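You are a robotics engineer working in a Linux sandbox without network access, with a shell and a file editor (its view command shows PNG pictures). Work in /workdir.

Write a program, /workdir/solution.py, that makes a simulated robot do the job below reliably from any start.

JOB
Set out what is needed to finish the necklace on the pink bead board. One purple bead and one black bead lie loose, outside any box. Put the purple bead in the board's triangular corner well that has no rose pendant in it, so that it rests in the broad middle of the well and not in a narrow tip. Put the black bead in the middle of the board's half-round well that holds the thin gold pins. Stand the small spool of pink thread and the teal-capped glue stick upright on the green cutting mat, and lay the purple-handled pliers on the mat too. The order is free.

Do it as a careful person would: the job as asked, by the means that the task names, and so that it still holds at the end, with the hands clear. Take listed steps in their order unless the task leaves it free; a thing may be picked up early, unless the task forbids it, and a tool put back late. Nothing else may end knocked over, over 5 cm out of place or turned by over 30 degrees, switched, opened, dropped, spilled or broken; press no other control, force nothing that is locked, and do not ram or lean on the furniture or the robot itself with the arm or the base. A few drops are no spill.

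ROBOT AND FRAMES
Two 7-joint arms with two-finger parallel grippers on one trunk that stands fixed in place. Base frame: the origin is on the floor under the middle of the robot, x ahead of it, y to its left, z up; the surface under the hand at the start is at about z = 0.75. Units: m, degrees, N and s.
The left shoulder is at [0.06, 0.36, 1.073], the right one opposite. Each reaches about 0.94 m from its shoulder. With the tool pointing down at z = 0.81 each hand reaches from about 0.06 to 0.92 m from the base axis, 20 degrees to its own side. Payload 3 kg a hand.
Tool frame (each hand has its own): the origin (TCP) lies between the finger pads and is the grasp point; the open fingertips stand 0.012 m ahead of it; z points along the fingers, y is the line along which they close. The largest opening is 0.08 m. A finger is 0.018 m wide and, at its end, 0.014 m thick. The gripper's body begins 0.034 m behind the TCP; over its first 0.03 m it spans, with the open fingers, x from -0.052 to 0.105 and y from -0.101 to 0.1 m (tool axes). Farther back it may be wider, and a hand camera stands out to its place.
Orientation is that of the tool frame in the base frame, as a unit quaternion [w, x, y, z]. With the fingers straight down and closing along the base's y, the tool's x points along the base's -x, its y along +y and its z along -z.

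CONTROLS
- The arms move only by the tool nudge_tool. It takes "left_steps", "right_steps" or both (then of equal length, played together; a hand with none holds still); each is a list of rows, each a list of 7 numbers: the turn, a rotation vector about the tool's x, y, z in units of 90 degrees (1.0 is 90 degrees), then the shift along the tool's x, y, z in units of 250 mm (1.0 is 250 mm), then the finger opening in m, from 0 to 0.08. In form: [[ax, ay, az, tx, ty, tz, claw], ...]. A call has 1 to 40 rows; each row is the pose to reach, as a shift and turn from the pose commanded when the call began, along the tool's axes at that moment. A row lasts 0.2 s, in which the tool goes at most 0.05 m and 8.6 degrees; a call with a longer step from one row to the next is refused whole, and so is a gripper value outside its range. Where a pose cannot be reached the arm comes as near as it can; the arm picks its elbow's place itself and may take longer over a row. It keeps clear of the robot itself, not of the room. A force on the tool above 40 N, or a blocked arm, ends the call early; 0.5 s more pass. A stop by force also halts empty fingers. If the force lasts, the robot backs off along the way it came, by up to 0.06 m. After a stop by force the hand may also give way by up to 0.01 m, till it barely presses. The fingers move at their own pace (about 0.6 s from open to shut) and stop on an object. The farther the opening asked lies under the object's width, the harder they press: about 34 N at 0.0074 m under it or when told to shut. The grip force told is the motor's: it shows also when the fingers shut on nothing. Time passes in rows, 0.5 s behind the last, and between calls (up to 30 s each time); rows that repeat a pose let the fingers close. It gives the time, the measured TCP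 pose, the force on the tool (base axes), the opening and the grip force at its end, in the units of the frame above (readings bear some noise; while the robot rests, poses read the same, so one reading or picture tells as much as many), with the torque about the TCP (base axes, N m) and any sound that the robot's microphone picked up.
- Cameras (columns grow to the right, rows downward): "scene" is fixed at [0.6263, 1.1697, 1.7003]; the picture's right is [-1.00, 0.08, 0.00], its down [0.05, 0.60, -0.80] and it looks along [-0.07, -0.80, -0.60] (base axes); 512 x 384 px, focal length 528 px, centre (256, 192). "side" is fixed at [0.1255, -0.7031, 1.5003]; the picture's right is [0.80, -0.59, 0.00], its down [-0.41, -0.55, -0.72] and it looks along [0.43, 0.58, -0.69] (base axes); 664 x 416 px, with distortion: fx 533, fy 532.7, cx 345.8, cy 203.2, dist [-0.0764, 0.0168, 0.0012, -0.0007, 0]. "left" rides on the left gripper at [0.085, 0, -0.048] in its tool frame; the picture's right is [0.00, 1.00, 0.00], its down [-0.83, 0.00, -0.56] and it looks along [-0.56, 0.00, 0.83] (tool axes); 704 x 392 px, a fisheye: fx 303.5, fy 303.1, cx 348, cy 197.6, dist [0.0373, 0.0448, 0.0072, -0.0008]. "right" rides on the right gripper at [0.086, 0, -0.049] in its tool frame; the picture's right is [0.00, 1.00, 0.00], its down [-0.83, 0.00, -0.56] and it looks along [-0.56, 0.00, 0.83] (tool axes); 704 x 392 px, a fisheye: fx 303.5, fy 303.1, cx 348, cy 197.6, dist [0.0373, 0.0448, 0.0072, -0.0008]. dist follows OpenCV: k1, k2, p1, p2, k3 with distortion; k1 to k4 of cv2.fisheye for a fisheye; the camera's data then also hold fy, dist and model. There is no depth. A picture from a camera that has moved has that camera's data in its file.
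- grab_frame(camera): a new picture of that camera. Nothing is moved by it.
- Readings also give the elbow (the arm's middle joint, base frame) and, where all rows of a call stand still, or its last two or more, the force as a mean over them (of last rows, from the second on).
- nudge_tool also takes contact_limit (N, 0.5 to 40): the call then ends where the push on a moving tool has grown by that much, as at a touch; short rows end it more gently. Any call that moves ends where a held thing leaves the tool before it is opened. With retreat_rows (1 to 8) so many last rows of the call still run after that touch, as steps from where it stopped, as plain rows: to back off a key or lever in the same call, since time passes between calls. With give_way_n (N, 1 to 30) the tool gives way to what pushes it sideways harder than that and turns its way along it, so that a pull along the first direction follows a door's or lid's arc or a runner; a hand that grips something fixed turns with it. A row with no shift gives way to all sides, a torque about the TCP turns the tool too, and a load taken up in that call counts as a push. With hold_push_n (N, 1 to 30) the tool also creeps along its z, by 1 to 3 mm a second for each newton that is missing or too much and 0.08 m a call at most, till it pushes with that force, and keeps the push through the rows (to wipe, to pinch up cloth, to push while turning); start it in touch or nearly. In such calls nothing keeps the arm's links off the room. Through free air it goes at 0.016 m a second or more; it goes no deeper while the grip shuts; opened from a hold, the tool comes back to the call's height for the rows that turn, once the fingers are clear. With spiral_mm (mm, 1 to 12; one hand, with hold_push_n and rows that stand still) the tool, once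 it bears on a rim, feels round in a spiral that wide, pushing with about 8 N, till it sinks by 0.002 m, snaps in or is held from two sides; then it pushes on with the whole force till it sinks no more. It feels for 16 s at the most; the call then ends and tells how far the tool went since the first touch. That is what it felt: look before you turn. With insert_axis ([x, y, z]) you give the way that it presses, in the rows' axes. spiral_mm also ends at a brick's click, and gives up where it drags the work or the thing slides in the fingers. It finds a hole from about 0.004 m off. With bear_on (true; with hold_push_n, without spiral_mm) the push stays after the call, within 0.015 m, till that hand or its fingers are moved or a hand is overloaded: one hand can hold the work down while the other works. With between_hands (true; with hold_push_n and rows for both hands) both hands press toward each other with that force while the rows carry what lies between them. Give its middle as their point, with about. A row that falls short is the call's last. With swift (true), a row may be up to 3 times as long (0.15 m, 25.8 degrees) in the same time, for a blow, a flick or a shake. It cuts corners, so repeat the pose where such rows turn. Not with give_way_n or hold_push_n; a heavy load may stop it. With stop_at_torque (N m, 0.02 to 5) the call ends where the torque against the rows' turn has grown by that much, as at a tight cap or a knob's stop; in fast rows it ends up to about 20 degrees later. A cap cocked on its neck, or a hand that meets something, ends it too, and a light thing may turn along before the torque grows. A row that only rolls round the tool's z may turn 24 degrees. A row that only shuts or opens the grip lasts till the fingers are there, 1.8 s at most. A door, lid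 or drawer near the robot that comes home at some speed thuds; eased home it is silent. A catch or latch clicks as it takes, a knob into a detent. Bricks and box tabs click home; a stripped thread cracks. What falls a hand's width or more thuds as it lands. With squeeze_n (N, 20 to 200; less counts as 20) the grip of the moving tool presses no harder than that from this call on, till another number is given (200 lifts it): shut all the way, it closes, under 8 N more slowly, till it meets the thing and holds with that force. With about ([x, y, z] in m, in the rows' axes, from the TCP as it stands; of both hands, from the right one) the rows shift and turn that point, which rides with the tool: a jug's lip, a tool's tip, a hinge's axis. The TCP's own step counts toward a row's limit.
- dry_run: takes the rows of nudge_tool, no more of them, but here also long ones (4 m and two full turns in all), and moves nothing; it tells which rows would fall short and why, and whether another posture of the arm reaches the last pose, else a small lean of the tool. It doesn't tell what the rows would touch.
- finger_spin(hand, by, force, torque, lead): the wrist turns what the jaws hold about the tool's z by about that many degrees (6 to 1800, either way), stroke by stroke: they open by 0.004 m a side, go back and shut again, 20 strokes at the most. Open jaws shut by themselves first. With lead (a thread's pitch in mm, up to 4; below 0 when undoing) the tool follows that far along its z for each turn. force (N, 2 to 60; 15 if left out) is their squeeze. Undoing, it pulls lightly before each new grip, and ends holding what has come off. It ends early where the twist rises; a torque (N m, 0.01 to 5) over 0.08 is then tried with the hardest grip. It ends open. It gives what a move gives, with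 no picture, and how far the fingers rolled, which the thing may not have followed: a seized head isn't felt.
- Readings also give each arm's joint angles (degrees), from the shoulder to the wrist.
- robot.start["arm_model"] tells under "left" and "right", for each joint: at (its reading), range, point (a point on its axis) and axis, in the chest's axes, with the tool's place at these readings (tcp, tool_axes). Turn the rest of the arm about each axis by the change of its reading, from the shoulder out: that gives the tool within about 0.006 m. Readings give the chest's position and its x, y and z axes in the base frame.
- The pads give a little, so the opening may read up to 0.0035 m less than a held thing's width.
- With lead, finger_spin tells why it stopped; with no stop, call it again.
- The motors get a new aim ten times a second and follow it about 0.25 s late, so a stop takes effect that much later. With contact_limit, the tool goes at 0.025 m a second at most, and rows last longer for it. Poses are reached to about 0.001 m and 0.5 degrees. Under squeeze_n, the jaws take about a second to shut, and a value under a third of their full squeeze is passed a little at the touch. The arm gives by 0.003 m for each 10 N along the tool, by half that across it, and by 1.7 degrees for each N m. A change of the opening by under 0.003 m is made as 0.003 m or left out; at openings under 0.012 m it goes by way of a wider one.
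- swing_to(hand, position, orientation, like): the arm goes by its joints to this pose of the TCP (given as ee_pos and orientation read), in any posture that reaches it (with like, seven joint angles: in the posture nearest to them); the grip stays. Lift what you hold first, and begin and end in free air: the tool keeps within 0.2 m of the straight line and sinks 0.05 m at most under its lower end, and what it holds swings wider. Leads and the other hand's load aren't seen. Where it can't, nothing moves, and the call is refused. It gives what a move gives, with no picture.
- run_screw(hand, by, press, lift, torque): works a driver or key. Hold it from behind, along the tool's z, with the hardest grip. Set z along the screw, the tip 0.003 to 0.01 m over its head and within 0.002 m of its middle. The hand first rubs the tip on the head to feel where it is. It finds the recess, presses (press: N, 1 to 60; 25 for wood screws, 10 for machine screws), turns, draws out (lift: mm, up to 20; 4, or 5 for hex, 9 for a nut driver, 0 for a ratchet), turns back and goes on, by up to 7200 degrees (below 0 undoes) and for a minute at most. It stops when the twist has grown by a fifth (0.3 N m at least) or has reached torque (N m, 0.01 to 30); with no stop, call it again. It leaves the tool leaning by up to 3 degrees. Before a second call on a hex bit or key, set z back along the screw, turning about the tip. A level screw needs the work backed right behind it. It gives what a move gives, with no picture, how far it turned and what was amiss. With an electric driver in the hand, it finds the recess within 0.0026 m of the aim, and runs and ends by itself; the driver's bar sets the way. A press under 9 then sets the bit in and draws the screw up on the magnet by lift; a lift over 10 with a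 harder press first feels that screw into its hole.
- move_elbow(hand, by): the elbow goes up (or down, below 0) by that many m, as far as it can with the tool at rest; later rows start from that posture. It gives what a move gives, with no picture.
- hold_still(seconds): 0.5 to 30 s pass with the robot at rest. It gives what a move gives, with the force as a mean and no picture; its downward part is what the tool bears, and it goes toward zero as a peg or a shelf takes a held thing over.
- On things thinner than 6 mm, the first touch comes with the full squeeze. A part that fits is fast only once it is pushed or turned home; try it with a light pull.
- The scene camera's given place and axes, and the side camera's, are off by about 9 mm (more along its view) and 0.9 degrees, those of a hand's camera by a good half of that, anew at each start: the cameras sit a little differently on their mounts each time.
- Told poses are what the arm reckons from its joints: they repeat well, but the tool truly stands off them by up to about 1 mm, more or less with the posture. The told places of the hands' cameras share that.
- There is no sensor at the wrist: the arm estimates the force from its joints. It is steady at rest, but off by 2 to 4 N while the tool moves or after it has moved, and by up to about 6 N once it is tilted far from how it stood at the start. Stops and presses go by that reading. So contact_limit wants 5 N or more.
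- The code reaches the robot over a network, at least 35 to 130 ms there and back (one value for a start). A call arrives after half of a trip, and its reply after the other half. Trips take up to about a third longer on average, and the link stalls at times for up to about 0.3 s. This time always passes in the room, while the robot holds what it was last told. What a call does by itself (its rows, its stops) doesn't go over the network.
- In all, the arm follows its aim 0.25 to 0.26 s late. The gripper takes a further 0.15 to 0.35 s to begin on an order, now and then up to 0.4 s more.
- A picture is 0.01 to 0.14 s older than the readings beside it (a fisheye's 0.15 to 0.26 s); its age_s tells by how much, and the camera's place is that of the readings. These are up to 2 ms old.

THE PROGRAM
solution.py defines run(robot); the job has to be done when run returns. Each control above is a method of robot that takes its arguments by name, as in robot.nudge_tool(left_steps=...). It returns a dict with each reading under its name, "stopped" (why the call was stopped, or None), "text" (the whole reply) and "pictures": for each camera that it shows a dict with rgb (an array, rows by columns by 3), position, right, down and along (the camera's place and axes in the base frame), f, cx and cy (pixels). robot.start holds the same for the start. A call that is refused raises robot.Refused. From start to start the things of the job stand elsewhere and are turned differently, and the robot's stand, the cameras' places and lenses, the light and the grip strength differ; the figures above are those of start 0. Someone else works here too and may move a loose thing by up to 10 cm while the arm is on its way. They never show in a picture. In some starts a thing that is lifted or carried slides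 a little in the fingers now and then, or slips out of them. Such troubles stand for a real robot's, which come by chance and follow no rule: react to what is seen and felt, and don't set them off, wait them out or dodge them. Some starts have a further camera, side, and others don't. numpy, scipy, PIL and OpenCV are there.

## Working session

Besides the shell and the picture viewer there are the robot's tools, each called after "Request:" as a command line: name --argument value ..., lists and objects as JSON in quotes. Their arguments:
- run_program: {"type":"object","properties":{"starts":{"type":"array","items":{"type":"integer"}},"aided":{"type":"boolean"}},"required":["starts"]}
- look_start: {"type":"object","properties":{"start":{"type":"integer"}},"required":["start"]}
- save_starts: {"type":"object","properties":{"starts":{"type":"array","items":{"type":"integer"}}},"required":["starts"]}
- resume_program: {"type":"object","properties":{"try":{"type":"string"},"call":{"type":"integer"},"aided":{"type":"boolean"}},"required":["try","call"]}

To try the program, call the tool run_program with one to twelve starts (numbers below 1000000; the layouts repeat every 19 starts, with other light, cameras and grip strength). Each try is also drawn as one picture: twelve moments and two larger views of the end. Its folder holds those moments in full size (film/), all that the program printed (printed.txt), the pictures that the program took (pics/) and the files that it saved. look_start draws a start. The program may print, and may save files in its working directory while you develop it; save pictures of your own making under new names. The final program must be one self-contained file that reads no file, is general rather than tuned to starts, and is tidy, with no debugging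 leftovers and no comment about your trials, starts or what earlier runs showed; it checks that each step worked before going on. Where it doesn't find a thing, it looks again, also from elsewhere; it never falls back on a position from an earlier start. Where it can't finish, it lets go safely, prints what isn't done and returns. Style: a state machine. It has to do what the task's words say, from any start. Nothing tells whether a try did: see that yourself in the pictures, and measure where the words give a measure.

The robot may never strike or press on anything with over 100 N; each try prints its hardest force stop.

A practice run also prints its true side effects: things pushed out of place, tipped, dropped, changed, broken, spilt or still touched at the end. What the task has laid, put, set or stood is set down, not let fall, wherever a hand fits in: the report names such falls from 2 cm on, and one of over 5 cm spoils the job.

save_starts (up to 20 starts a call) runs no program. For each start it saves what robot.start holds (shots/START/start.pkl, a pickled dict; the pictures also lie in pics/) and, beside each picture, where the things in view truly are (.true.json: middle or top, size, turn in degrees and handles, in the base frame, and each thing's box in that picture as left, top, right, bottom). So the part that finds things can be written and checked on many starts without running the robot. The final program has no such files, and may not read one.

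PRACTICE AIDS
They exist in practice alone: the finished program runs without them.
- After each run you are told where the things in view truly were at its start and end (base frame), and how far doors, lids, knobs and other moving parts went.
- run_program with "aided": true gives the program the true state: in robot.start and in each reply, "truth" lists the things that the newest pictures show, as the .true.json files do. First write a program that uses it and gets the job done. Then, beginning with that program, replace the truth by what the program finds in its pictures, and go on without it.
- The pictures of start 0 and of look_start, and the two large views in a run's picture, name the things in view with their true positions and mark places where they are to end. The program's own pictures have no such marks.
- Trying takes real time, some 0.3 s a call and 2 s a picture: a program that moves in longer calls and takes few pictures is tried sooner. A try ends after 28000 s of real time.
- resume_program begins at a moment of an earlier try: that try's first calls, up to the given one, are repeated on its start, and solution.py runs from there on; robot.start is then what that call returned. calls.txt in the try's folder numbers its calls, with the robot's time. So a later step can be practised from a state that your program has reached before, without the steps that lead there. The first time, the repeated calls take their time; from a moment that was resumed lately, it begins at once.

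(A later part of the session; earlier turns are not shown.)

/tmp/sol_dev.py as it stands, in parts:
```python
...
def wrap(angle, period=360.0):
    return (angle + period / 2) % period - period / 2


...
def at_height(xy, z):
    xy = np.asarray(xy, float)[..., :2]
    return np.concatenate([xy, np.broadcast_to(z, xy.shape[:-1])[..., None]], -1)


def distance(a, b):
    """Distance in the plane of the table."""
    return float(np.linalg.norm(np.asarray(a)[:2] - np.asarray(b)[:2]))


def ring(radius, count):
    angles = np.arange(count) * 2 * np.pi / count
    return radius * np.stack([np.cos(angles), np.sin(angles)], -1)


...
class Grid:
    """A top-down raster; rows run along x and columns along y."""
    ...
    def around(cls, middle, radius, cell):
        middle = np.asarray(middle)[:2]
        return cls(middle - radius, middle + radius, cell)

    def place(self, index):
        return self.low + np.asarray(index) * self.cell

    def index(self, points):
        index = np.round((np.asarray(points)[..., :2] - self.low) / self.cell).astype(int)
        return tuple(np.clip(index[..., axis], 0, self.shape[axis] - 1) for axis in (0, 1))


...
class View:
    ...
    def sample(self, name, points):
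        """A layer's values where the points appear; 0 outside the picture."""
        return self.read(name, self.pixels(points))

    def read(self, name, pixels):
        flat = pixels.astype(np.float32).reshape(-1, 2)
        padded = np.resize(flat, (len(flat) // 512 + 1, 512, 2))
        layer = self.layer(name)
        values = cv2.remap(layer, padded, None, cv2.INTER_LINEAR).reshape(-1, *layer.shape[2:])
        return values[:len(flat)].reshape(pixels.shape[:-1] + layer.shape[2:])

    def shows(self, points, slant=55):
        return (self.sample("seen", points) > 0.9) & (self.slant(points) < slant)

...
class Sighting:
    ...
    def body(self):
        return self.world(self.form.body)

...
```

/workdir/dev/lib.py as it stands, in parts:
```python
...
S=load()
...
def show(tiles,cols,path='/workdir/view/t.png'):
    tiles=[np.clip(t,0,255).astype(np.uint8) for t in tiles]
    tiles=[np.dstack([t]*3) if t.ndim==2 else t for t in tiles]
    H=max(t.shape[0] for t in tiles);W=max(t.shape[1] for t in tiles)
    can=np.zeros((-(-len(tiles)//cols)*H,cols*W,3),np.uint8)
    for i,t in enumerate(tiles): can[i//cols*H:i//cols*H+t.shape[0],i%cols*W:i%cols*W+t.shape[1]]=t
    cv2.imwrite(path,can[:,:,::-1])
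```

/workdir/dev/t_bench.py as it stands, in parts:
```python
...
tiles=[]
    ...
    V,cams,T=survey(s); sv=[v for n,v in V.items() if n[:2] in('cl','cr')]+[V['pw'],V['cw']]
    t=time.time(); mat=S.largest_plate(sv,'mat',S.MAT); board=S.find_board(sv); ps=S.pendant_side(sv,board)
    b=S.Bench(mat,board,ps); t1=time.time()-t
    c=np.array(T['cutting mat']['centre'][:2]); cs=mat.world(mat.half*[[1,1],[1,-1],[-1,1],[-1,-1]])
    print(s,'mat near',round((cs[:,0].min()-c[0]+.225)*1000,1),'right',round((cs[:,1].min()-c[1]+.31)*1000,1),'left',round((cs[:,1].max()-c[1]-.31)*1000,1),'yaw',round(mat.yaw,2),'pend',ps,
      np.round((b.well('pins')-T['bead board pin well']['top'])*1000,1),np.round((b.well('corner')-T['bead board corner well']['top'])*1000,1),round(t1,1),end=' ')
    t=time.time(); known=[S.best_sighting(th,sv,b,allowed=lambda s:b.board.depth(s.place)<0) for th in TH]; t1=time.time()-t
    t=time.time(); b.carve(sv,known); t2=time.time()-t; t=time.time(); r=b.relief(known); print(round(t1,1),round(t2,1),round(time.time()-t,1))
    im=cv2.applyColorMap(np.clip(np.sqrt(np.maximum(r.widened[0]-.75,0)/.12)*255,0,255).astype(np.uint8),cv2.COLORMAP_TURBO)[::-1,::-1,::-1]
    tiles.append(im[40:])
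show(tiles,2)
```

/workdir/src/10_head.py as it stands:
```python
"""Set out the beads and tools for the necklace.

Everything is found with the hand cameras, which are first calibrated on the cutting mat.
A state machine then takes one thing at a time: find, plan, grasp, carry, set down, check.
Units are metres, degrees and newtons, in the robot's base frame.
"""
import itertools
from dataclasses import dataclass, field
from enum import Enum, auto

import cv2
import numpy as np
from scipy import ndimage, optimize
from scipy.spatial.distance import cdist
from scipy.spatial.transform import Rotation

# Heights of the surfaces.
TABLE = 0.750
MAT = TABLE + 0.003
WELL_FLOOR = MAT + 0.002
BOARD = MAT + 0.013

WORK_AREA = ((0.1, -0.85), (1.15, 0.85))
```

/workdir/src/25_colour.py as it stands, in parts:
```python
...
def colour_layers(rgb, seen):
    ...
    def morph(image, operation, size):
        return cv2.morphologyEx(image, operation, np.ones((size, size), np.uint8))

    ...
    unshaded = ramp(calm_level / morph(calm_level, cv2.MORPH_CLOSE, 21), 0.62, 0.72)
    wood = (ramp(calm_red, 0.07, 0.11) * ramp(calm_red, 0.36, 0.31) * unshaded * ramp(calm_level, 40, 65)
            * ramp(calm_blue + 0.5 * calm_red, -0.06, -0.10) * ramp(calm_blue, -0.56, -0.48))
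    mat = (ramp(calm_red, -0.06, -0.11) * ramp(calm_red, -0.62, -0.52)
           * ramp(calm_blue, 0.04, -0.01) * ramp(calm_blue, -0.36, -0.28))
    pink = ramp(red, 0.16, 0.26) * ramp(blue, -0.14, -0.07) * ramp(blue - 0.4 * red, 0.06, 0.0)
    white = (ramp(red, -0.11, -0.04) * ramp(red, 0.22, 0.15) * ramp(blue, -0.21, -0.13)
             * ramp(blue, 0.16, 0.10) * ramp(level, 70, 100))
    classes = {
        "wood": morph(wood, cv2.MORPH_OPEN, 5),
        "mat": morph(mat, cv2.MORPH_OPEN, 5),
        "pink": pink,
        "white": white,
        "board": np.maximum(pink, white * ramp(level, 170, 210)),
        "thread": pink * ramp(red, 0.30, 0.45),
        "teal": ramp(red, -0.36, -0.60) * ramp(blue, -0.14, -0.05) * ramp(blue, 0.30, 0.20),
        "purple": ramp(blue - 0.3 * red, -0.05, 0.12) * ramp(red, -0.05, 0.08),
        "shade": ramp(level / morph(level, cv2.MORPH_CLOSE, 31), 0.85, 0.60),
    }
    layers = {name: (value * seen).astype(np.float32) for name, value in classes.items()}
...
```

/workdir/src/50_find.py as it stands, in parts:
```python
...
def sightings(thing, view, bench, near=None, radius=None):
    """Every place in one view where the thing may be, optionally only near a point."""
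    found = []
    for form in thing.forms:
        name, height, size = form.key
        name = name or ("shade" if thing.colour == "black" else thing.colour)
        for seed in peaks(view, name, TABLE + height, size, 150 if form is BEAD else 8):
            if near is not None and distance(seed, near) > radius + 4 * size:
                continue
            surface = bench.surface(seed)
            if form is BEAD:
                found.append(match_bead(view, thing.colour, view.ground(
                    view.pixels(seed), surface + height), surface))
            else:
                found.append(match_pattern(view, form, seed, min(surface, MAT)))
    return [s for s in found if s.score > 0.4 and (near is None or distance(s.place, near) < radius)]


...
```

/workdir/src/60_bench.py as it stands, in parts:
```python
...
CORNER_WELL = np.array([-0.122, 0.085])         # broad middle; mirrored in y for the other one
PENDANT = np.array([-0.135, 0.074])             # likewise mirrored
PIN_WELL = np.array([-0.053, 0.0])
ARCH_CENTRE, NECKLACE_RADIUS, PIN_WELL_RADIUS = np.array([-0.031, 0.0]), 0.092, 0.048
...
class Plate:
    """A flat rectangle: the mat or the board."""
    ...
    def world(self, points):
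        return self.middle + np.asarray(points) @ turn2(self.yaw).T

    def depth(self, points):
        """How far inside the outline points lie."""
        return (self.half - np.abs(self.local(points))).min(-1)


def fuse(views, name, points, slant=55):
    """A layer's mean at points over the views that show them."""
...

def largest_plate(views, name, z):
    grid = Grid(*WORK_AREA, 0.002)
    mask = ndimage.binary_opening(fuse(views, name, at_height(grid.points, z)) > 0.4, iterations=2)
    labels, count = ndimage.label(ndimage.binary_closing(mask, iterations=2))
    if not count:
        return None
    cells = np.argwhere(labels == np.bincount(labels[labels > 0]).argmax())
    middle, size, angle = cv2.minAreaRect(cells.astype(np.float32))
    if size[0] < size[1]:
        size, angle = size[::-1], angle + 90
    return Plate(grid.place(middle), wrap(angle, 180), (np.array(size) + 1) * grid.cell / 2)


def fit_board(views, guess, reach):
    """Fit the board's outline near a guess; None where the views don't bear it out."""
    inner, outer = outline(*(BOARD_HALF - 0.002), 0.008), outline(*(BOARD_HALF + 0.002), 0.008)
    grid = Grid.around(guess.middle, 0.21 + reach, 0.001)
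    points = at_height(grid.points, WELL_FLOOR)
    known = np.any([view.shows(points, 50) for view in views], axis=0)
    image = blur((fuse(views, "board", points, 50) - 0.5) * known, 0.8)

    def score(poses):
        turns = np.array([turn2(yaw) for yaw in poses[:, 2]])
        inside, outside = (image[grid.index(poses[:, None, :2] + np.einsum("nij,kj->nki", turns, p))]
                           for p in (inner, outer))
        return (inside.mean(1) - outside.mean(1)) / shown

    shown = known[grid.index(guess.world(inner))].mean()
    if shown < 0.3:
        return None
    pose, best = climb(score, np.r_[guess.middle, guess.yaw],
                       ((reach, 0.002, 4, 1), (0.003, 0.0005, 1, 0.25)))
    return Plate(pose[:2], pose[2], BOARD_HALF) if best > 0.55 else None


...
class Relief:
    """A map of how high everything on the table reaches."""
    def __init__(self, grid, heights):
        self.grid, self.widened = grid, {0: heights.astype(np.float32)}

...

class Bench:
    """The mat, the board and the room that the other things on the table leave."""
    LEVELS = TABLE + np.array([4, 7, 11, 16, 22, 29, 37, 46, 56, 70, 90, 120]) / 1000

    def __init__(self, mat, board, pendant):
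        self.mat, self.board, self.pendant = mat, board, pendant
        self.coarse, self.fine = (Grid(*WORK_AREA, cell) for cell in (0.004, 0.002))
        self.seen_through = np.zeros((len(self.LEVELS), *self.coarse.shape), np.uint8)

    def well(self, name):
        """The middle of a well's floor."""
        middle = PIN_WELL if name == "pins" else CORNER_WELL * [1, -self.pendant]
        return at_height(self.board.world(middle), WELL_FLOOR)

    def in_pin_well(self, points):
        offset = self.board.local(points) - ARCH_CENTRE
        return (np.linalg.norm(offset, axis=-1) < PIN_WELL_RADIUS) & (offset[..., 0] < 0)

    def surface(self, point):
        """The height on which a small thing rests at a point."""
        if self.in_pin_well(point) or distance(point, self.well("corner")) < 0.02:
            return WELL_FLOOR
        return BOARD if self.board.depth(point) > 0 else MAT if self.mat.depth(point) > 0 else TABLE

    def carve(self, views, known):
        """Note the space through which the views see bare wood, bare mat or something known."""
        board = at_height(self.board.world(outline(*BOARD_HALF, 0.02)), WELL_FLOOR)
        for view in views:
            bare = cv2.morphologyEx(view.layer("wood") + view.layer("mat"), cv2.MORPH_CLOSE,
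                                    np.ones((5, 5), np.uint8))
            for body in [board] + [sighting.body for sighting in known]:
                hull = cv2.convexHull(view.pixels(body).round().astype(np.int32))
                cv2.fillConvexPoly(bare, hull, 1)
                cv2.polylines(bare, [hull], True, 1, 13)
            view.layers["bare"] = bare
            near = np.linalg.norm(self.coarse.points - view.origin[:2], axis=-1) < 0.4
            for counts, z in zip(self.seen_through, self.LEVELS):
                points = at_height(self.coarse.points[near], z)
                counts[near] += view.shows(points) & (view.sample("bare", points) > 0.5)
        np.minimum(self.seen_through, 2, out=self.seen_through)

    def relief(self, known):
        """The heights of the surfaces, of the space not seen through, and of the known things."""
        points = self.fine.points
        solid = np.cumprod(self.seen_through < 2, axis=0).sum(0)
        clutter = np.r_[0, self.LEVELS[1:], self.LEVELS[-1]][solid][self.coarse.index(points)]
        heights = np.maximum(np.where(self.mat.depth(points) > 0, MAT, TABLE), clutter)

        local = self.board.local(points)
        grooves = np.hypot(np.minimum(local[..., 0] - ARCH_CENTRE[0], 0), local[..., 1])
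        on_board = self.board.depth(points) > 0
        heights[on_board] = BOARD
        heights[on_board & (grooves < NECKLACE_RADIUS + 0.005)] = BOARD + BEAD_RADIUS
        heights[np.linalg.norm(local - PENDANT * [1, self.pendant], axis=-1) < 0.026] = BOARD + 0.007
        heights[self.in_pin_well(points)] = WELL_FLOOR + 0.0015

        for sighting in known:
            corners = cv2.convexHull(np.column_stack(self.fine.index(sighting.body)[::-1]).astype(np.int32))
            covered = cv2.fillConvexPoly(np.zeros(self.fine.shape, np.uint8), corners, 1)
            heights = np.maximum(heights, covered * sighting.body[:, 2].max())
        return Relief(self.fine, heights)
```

View /workdir/view/t.png

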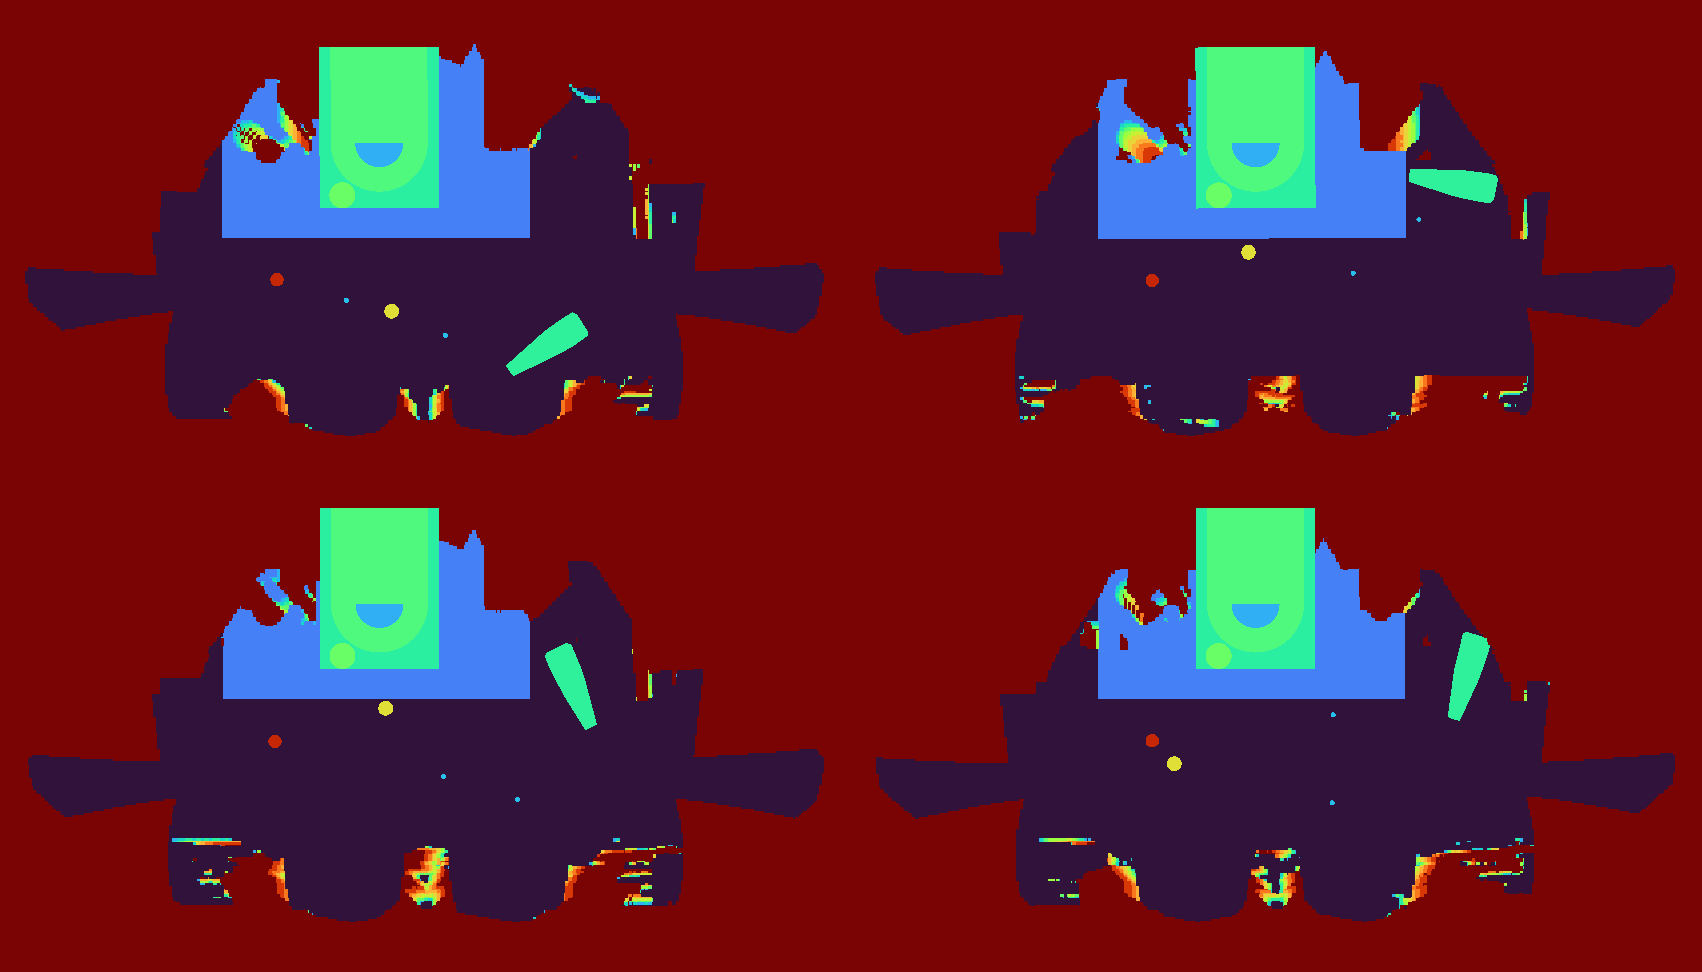

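```bash
cd /workdir && python - <<'E'
p='src/60_bench.py'; s=open(p).read()
s=s.replace('''def fit_board(''','''def find_mat(views):
    """The mat, each of its sides put where green gives way to wood."""
    mat = largest_plate(views, "mat", MAT)
    if not mat or mat.half.min() < 0.08:
        return None
    along, offsets = np.linspace(-0.9, 0.9, 60), np.linspace(-0.01, 0.01, 41)
    sides = np.array([-mat.half, mat.half])
    for end, axis in itertools.product((0, 1), (0, 1)):
        outward = np.eye(2)[axis] * (2 * end - 1)
        line = outward * mat.half + along[:, None] * np.eye(2)[1 - axis] * mat.half
        points = at_height(mat.world(line + offsets[:, None, None] * outward), MAT - 0.001)
        green = (fuse(views, "mat", points, 45) - fuse(views, "wood", points, 45)).mean(1)
        if green[-1] < -0.1:
            sides[end] += outward * offsets[np.argmax(green < (green[0] + green[-1]) / 2)]
    return Plate(mat.world(sides.mean(0)), mat.yaw, (sides[1] - sides[0]) / 2)


def find_table_edge(views, mat):
    """The x of the table's near edge: the sharpest step in brightness in front of the mat."""
    grid = Grid((0.15, -0.45), (mat.middle[0] - mat.half.min() - 0.05, 0.45), 0.003)
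    level = np.median(fuse(views, "level", at_height(grid.points, TABLE)), axis=1)
    steps = (level[3:] - level[:-3]) * (level[:-3] > 0)
    return grid.place([steps.argmax() + 1.5, 0])[0]


def fit_board(''')
s=s.replace('''    def __init__(self, mat, board, pendant):
        self.mat, self.board, self.pendant = mat, board, pendant
''','''    def __init__(self, edge, mat, board, pendant):
        self.edge, self.mat, self.board, self.pendant = edge, mat, board, pendant
''')
s=s.replace('''        np.minimum(self.seen_through, 2, out=self.seen_through)
''','')
s=s.replace("counts[near] += view.shows","counts[near] |= view.shows").replace("for counts, z in zip","for free, z in zip").replace("counts[near]","free[near]")
s=s.replace("*self.coarse.shape), np.uint8)","*self.coarse.shape), bool)")
s=s.replace("np.cumprod(self.seen_through < 2, axis=0).sum(0)","np.cumprod(~self.seen_through, axis=0).sum(0) * (self.coarse.points[..., 0] > self.edge + 0.01)")
s=s.replace('grid = Grid(*WORK_AREA, 0.002)\n    mask','grid = Grid(*WORK_AREA, 0.003)\n    mask')
open(p,'w').write(s)
p='src/50_find.py'; s=open(p).read()
s=s.replace('''            surface = bench.surface(seed)
            if form is BEAD:
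''','''            surface = bench.surface(seed)
            if seed[0] < bench.edge or (surface > MAT and form is not BEAD):
                continue
            if form is BEAD:
''').replace("min(surface, MAT)","surface")
open(p,'w').write(s)
p='dev/t_bench.py'; s=open(p).read()
s=s.replace("S.largest_plate(sv,'mat',S.MAT)","S.find_mat(sv)").replace("S.Bench(mat,","S.Bench(S.find_table_edge(sv,mat),mat,").replace("'pend',ps,","'pend',ps,'edge',round(c[0]-b.edge,3),")
s=s.replace("show(tiles,2)","show(tiles[:4],2)")
open(p,'w').write(s)
E
cd dev && python t_bench.py 1 3 4 9 2 5 6 7 8 10 11 12
```

```text
1 mat near -1.9 right -0.3 left 0.3 yaw -89.39 pend 1 edge 0.498 [-0.1  0.3  0. ] [ 0.4 -1.1  0. ] 1.7 4.9 0.6 0.1
3 mat near 1.0 right 1.0 left -2.5 yaw -90.0 pend 1 edge 0.498 [-0.5 -1.2  0. ] [-0.1 -1.5  0. ] 1.4 4.9 0.7 0.1
4 mat near 1.5 right -0.5 left -2.0 yaw -90.0 pend 1 edge 0.498 [ 0. -1.  0.] [ 0. -1.  0.] 1.6 4.9 0.6 0.1
9 mat near 1.5 right 1.0 left -3.5 yaw -90.0 pend 1 edge 0.498 [-0.2  0.5  0. ] [-0.2 -0.5  0. ] 1.4 4.3 0.6 0.1
2 mat near -0.0 right -2.0 left -2.0 yaw -90.0 pend 1 edge 0.5 [-1. -1.  0.] [-1. -2.  0.] 1.3 6.2 0.6 0.1
5 mat near 0.5 right 1.0 left 0.0 yaw -90.0 pend 1 edge 0.5 [0.  0.8 0. ] [ 0.3 -0.5  0. ] 1.4 5.2 0.6 0.1
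6 mat near -0.2 right 0.3 left -0.7 yaw 89.7 pend 1 edge 0.495 [0.1 0.6 0. ] [ 0.5 -0.8  0. ] 1.4 5.6 0.6 0.1
7 mat near 0.5 right -0.5 left -2.0 yaw -90.0 pend 1 edge 0.497 [ 0.  -0.8  0. ] [ 0.5 -1.1  0. ] 1.4 5.1 0.5 0.1
8 mat near -0.5 right 1.0 left -1.5 yaw -90.0 pend 1 edge 0.498 [-1.5  0.3  0. ] [-1.1 -1.   0. ] 1.3 4.4 0.6 0.1
10 mat near -3.0 right -0.6 left 1.3 yaw -89.34 pend 1 edge 0.498 [-0.5 -0.7  0. ] [ 0.2 -1.3  0. ] 1.4 4.5 0.6 0.1
11 mat near 1.0 right 0.5 left -1.5 yaw -90.0 pend 1 edge 0.498 [-0.2 -1.2  0. ] [ 0.1 -1.5  0. ] 1.4 5.0 0.6 0.1
12 mat near 0.5 right 0.5 left -2.0 yaw -90.0 pend 1 edge 0.498 [-0.8 -0.4  0. ] [-0.3 -1.8  0. ] 1.4 4.7 0.6 0.1
```

View /workdir/view/t.png

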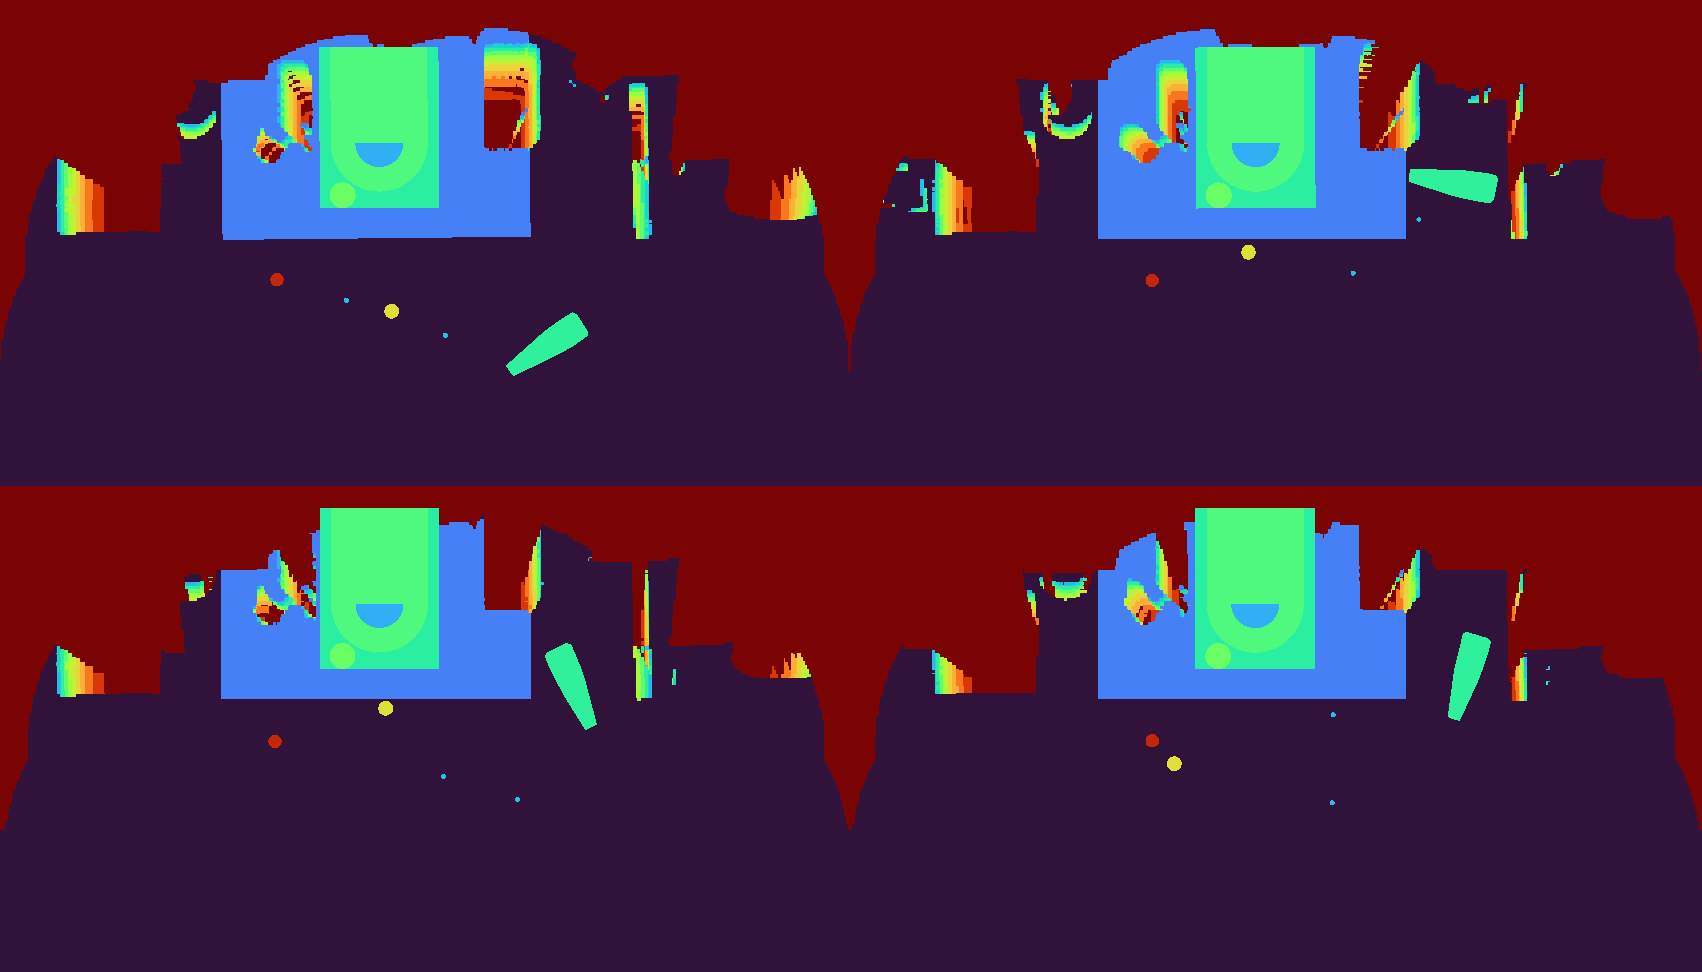

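```bash
cd /workdir && python - <<'E'
p='src/60_bench.py'; s=open(p).read()
i=s.index('def largest_plate'); j=s.index('def find_table_edge')
s=s[:i]+'''def largest_plate(views, name, z):
    grid = Grid(*WORK_AREA, 0.003)
    mask = ndimage.binary_opening(fuse(views, name, at_height(grid.points, z)) > 0.4, iterations=2)
    labels, count = ndimage.label(ndimage.binary_closing(mask, iterations=2))
    if not count:
        return None
    cells = np.argwhere(labels == np.bincount(labels[labels > 0]).argmax())
    middle, size, angle = cv2.minAreaRect(cells.astype(np.float32))
    if size[0] < size[1]:
        size, angle = size[::-1], angle + 90
    return Plate(grid.place(middle), wrap(angle, 180), (np.array(size) + 1) * grid.cell / 2)


def find_mat(views):
    """The mat, its outline fitted to where green meets wood."""
    guess = largest_plate(views, "mat", MAT)
    if not guess or guess.half.min() < 0.08:
        return None
    grid = Grid.around(guess.middle, guess.half.max() + 0.02, 0.0015)
    green, wood = (ndimage.binary_dilation(fuse(views, name, at_height(grid.points, MAT), 45) > 0.5,
                                           iterations=3) for name in ("mat", "wood"))
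    border = grid.points[green & wood & (np.abs(guess.depth(grid.points)) < 0.01)]
    start = np.r_[guess.middle, guess.yaw, guess.half]
    fit = optimize.least_squares(
        lambda p: np.r_[Plate(p[:2], p[2], p[3:]).depth(border), (p - start) * [1, 1, 0.01, 1, 1]],
        start, loss="soft_l1", f_scale=0.002).x
    return Plate(fit[:2], fit[2], fit[3:])


'''+s[j:]
i=s.index('class Bench:')
s=s[:i]+'''class Bench:
    """The table's edge, the mat, the board, and which parts of table and mat are bare."""

    def __init__(self, edge, mat, board, pendant):
        self.edge, self.mat, self.board, self.pendant = edge, mat, board, pendant
        self.grid = Grid(*WORK_AREA, 0.002)
        self.bare = self.grid.points[..., 0] < edge + 0.01

    def well(self, name):
        """The middle of a well's floor."""
        middle = PIN_WELL if name == "pins" else CORNER_WELL * [1, -self.pendant]
        return at_height(self.board.world(middle), WELL_FLOOR)

    def in_pin_well(self, points):
        offset = self.board.local(points) - ARCH_CENTRE
        return (np.linalg.norm(offset, axis=-1) < PIN_WELL_RADIUS) & (offset[..., 0] < 0)

    def surface(self, point):
        """The height on which a small thing rests at a point."""
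        if self.in_pin_well(point) or distance(point, self.well("corner")) < 0.02:
            return WELL_FLOOR
        return BOARD if self.board.depth(point) > 0 else MAT if self.mat.depth(point) > 0 else TABLE

    def footprint(self, sighting, margin=0.0):
        """The cells that a thing covers."""
        points = (sighting.body[:, None, :2] + ring(margin, 8)).reshape(-1, 2)
        hull = cv2.convexHull(np.column_stack(self.grid.index(points)[::-1]).astype(np.int32))
        return cv2.fillConvexPoly(np.zeros(self.grid.shape, np.uint8), hull, 1) > 0

    def chart(self, views, sightings):
        """Note where the views show bare wood or mat, or one of the things."""
        points = at_height(self.grid.points, TABLE + 0.002)
        for view in views:
            self.bare |= view.shows(points) & (view.sample("bare", points) > 0.5)
        for sighting in sightings:
            self.bare |= self.footprint(sighting, 0.007)

    def relief(self, sightings):
        """The heights of the surfaces, of the clutter on them, and of the given things."""
        points = self.grid.points
        heights = np.where(self.mat.depth(points) > 0, MAT, TABLE)
        heights[ndimage.binary_opening(~self.bare)] = CLUTTER

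        local = self.board.local(points)
        from_arch = np.hypot(np.minimum(local[..., 0] - ARCH_CENTRE[0], 0), local[..., 1])
        on_board = self.board.depth(points) > -0.003
        heights[on_board] = BOARD
        heights[on_board & (from_arch < NECKLACE_RADIUS + 0.005)] = BOARD + BEAD_RADIUS
        heights[np.linalg.norm(local - PENDANT * [1, self.pendant], axis=-1) < 0.026] = BOARD + 0.007
        heights[self.in_pin_well(points)] = WELL_FLOOR + 0.0015

        for sighting in sightings:
            heights = np.maximum(heights, self.footprint(sighting) * sighting.body[:, 2].max())
        return Relief(self.grid, heights)
'''
open(p,'w').write(s)
p='src/10_head.py'; s=open(p).read()
s=s.replace('''BOARD = MAT + 0.013
''','''BOARD = MAT + 0.013
CLUTTER = TABLE + 0.04          # allowed for whatever else stands about
''')
open(p,'w').write(s)
p='src/25_colour.py'; s=open(p).read()
s=s.replace('''    classes = {
        "wood": morph(wood, cv2.MORPH_OPEN, 5),
        "mat": morph(mat, cv2.MORPH_OPEN, 5),
''','''    wood, mat = morph(wood, cv2.MORPH_OPEN, 5), morph(mat, cv2.MORPH_OPEN, 5)
    classes = {
        "wood": wood,
        "mat": mat,
        "bare": morph(wood + mat, cv2.MORPH_CLOSE, 5),
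''')
open(p,'w').write(s)
p='dev/t_bench.py'; s=open(p).read()
s=s.replace("b.carve(","b.chart(")
open(p,'w').write(s)
E
cd dev && python t_bench.py 1 3 4 9 2 5 6 7 8 10 11 12
```

```text
1 mat near 1.3 right 1.0 left -2.7 yaw -89.92 pend 1 edge 0.498 [-0.1  0.3  0. ] [ 0.4 -1.1  0. ] 1.9 4.3 0.5 0.1
3 mat near 0.1 right 1.5 left -2.4 yaw -89.84 pend 1 edge 0.498 [-0.5 -1.2  0. ] [-0.1 -1.5  0. ] 1.6 4.2 0.5 0.1
4 mat near 0.3 right -0.2 left -2.4 yaw -89.81 pend 1 edge 0.498 [ 0. -1.  0.] [ 0. -1.  0.] 1.6 4.0 0.5 0.1
9 mat near 0.8 right 1.7 left -2.6 yaw -90.08 pend 1 edge 0.498 [-0.2  0.5  0. ] [-0.2 -0.5  0. ] 1.6 3.9 0.5 0.1
2 mat near -1.5 right -1.5 left -0.8 yaw -89.7 pend 1 edge 0.5 [-1. -1.  0.] [-1. -2.  0.] 1.7 5.5 0.5 0.1
5 mat near 0.3 right 0.9 left -0.6 yaw -90.09 pend 1 edge 0.5 [0.  0.8 0. ] [ 0.3 -0.5  0. ] 1.6 4.3 0.5 0.1
6 mat near 1.4 right 3.0 left -2.5 yaw 90.0 pend 1 edge 0.495 [0.1 0.6 0. ] [ 0.5 -0.8  0. ] 1.6 4.8 0.5 0.1
7 mat near 0.2 right -0.4 left -1.5 yaw -89.81 pend 1 edge 0.497 [ 0.  -0.8  0. ] [ 0.5 -1.1  0. ] 1.6 4.6 0.5 0.1
8 mat near -1.1 right 1.3 left -1.1 yaw -89.86 pend 1 edge 0.498 [-1.5  0.3  0. ] [-1.1 -1.   0. ] 1.6 4.0 0.5 0.1
10 mat near 0.3 right 0.9 left -1.9 yaw -90.07 pend 1 edge 0.498 [-0.5 -0.7  0. ] [ 0.2 -1.3  0. ] 1.7 3.8 0.5 0.1
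11 mat near -0.2 right -0.0 left -1.7 yaw -90.21 pend 1 edge 0.498 [-0.2 -1.2  0. ] [ 0.1 -1.5  0. ] 1.6 4.2 0.5 0.1
12 mat near -0.1 right 0.4 left -1.8 yaw -89.82 pend 1 edge 0.498 [-0.8 -0.4  0. ] [-0.3 -1.8  0. ] 1.6 4.2 0.5 0.1
```

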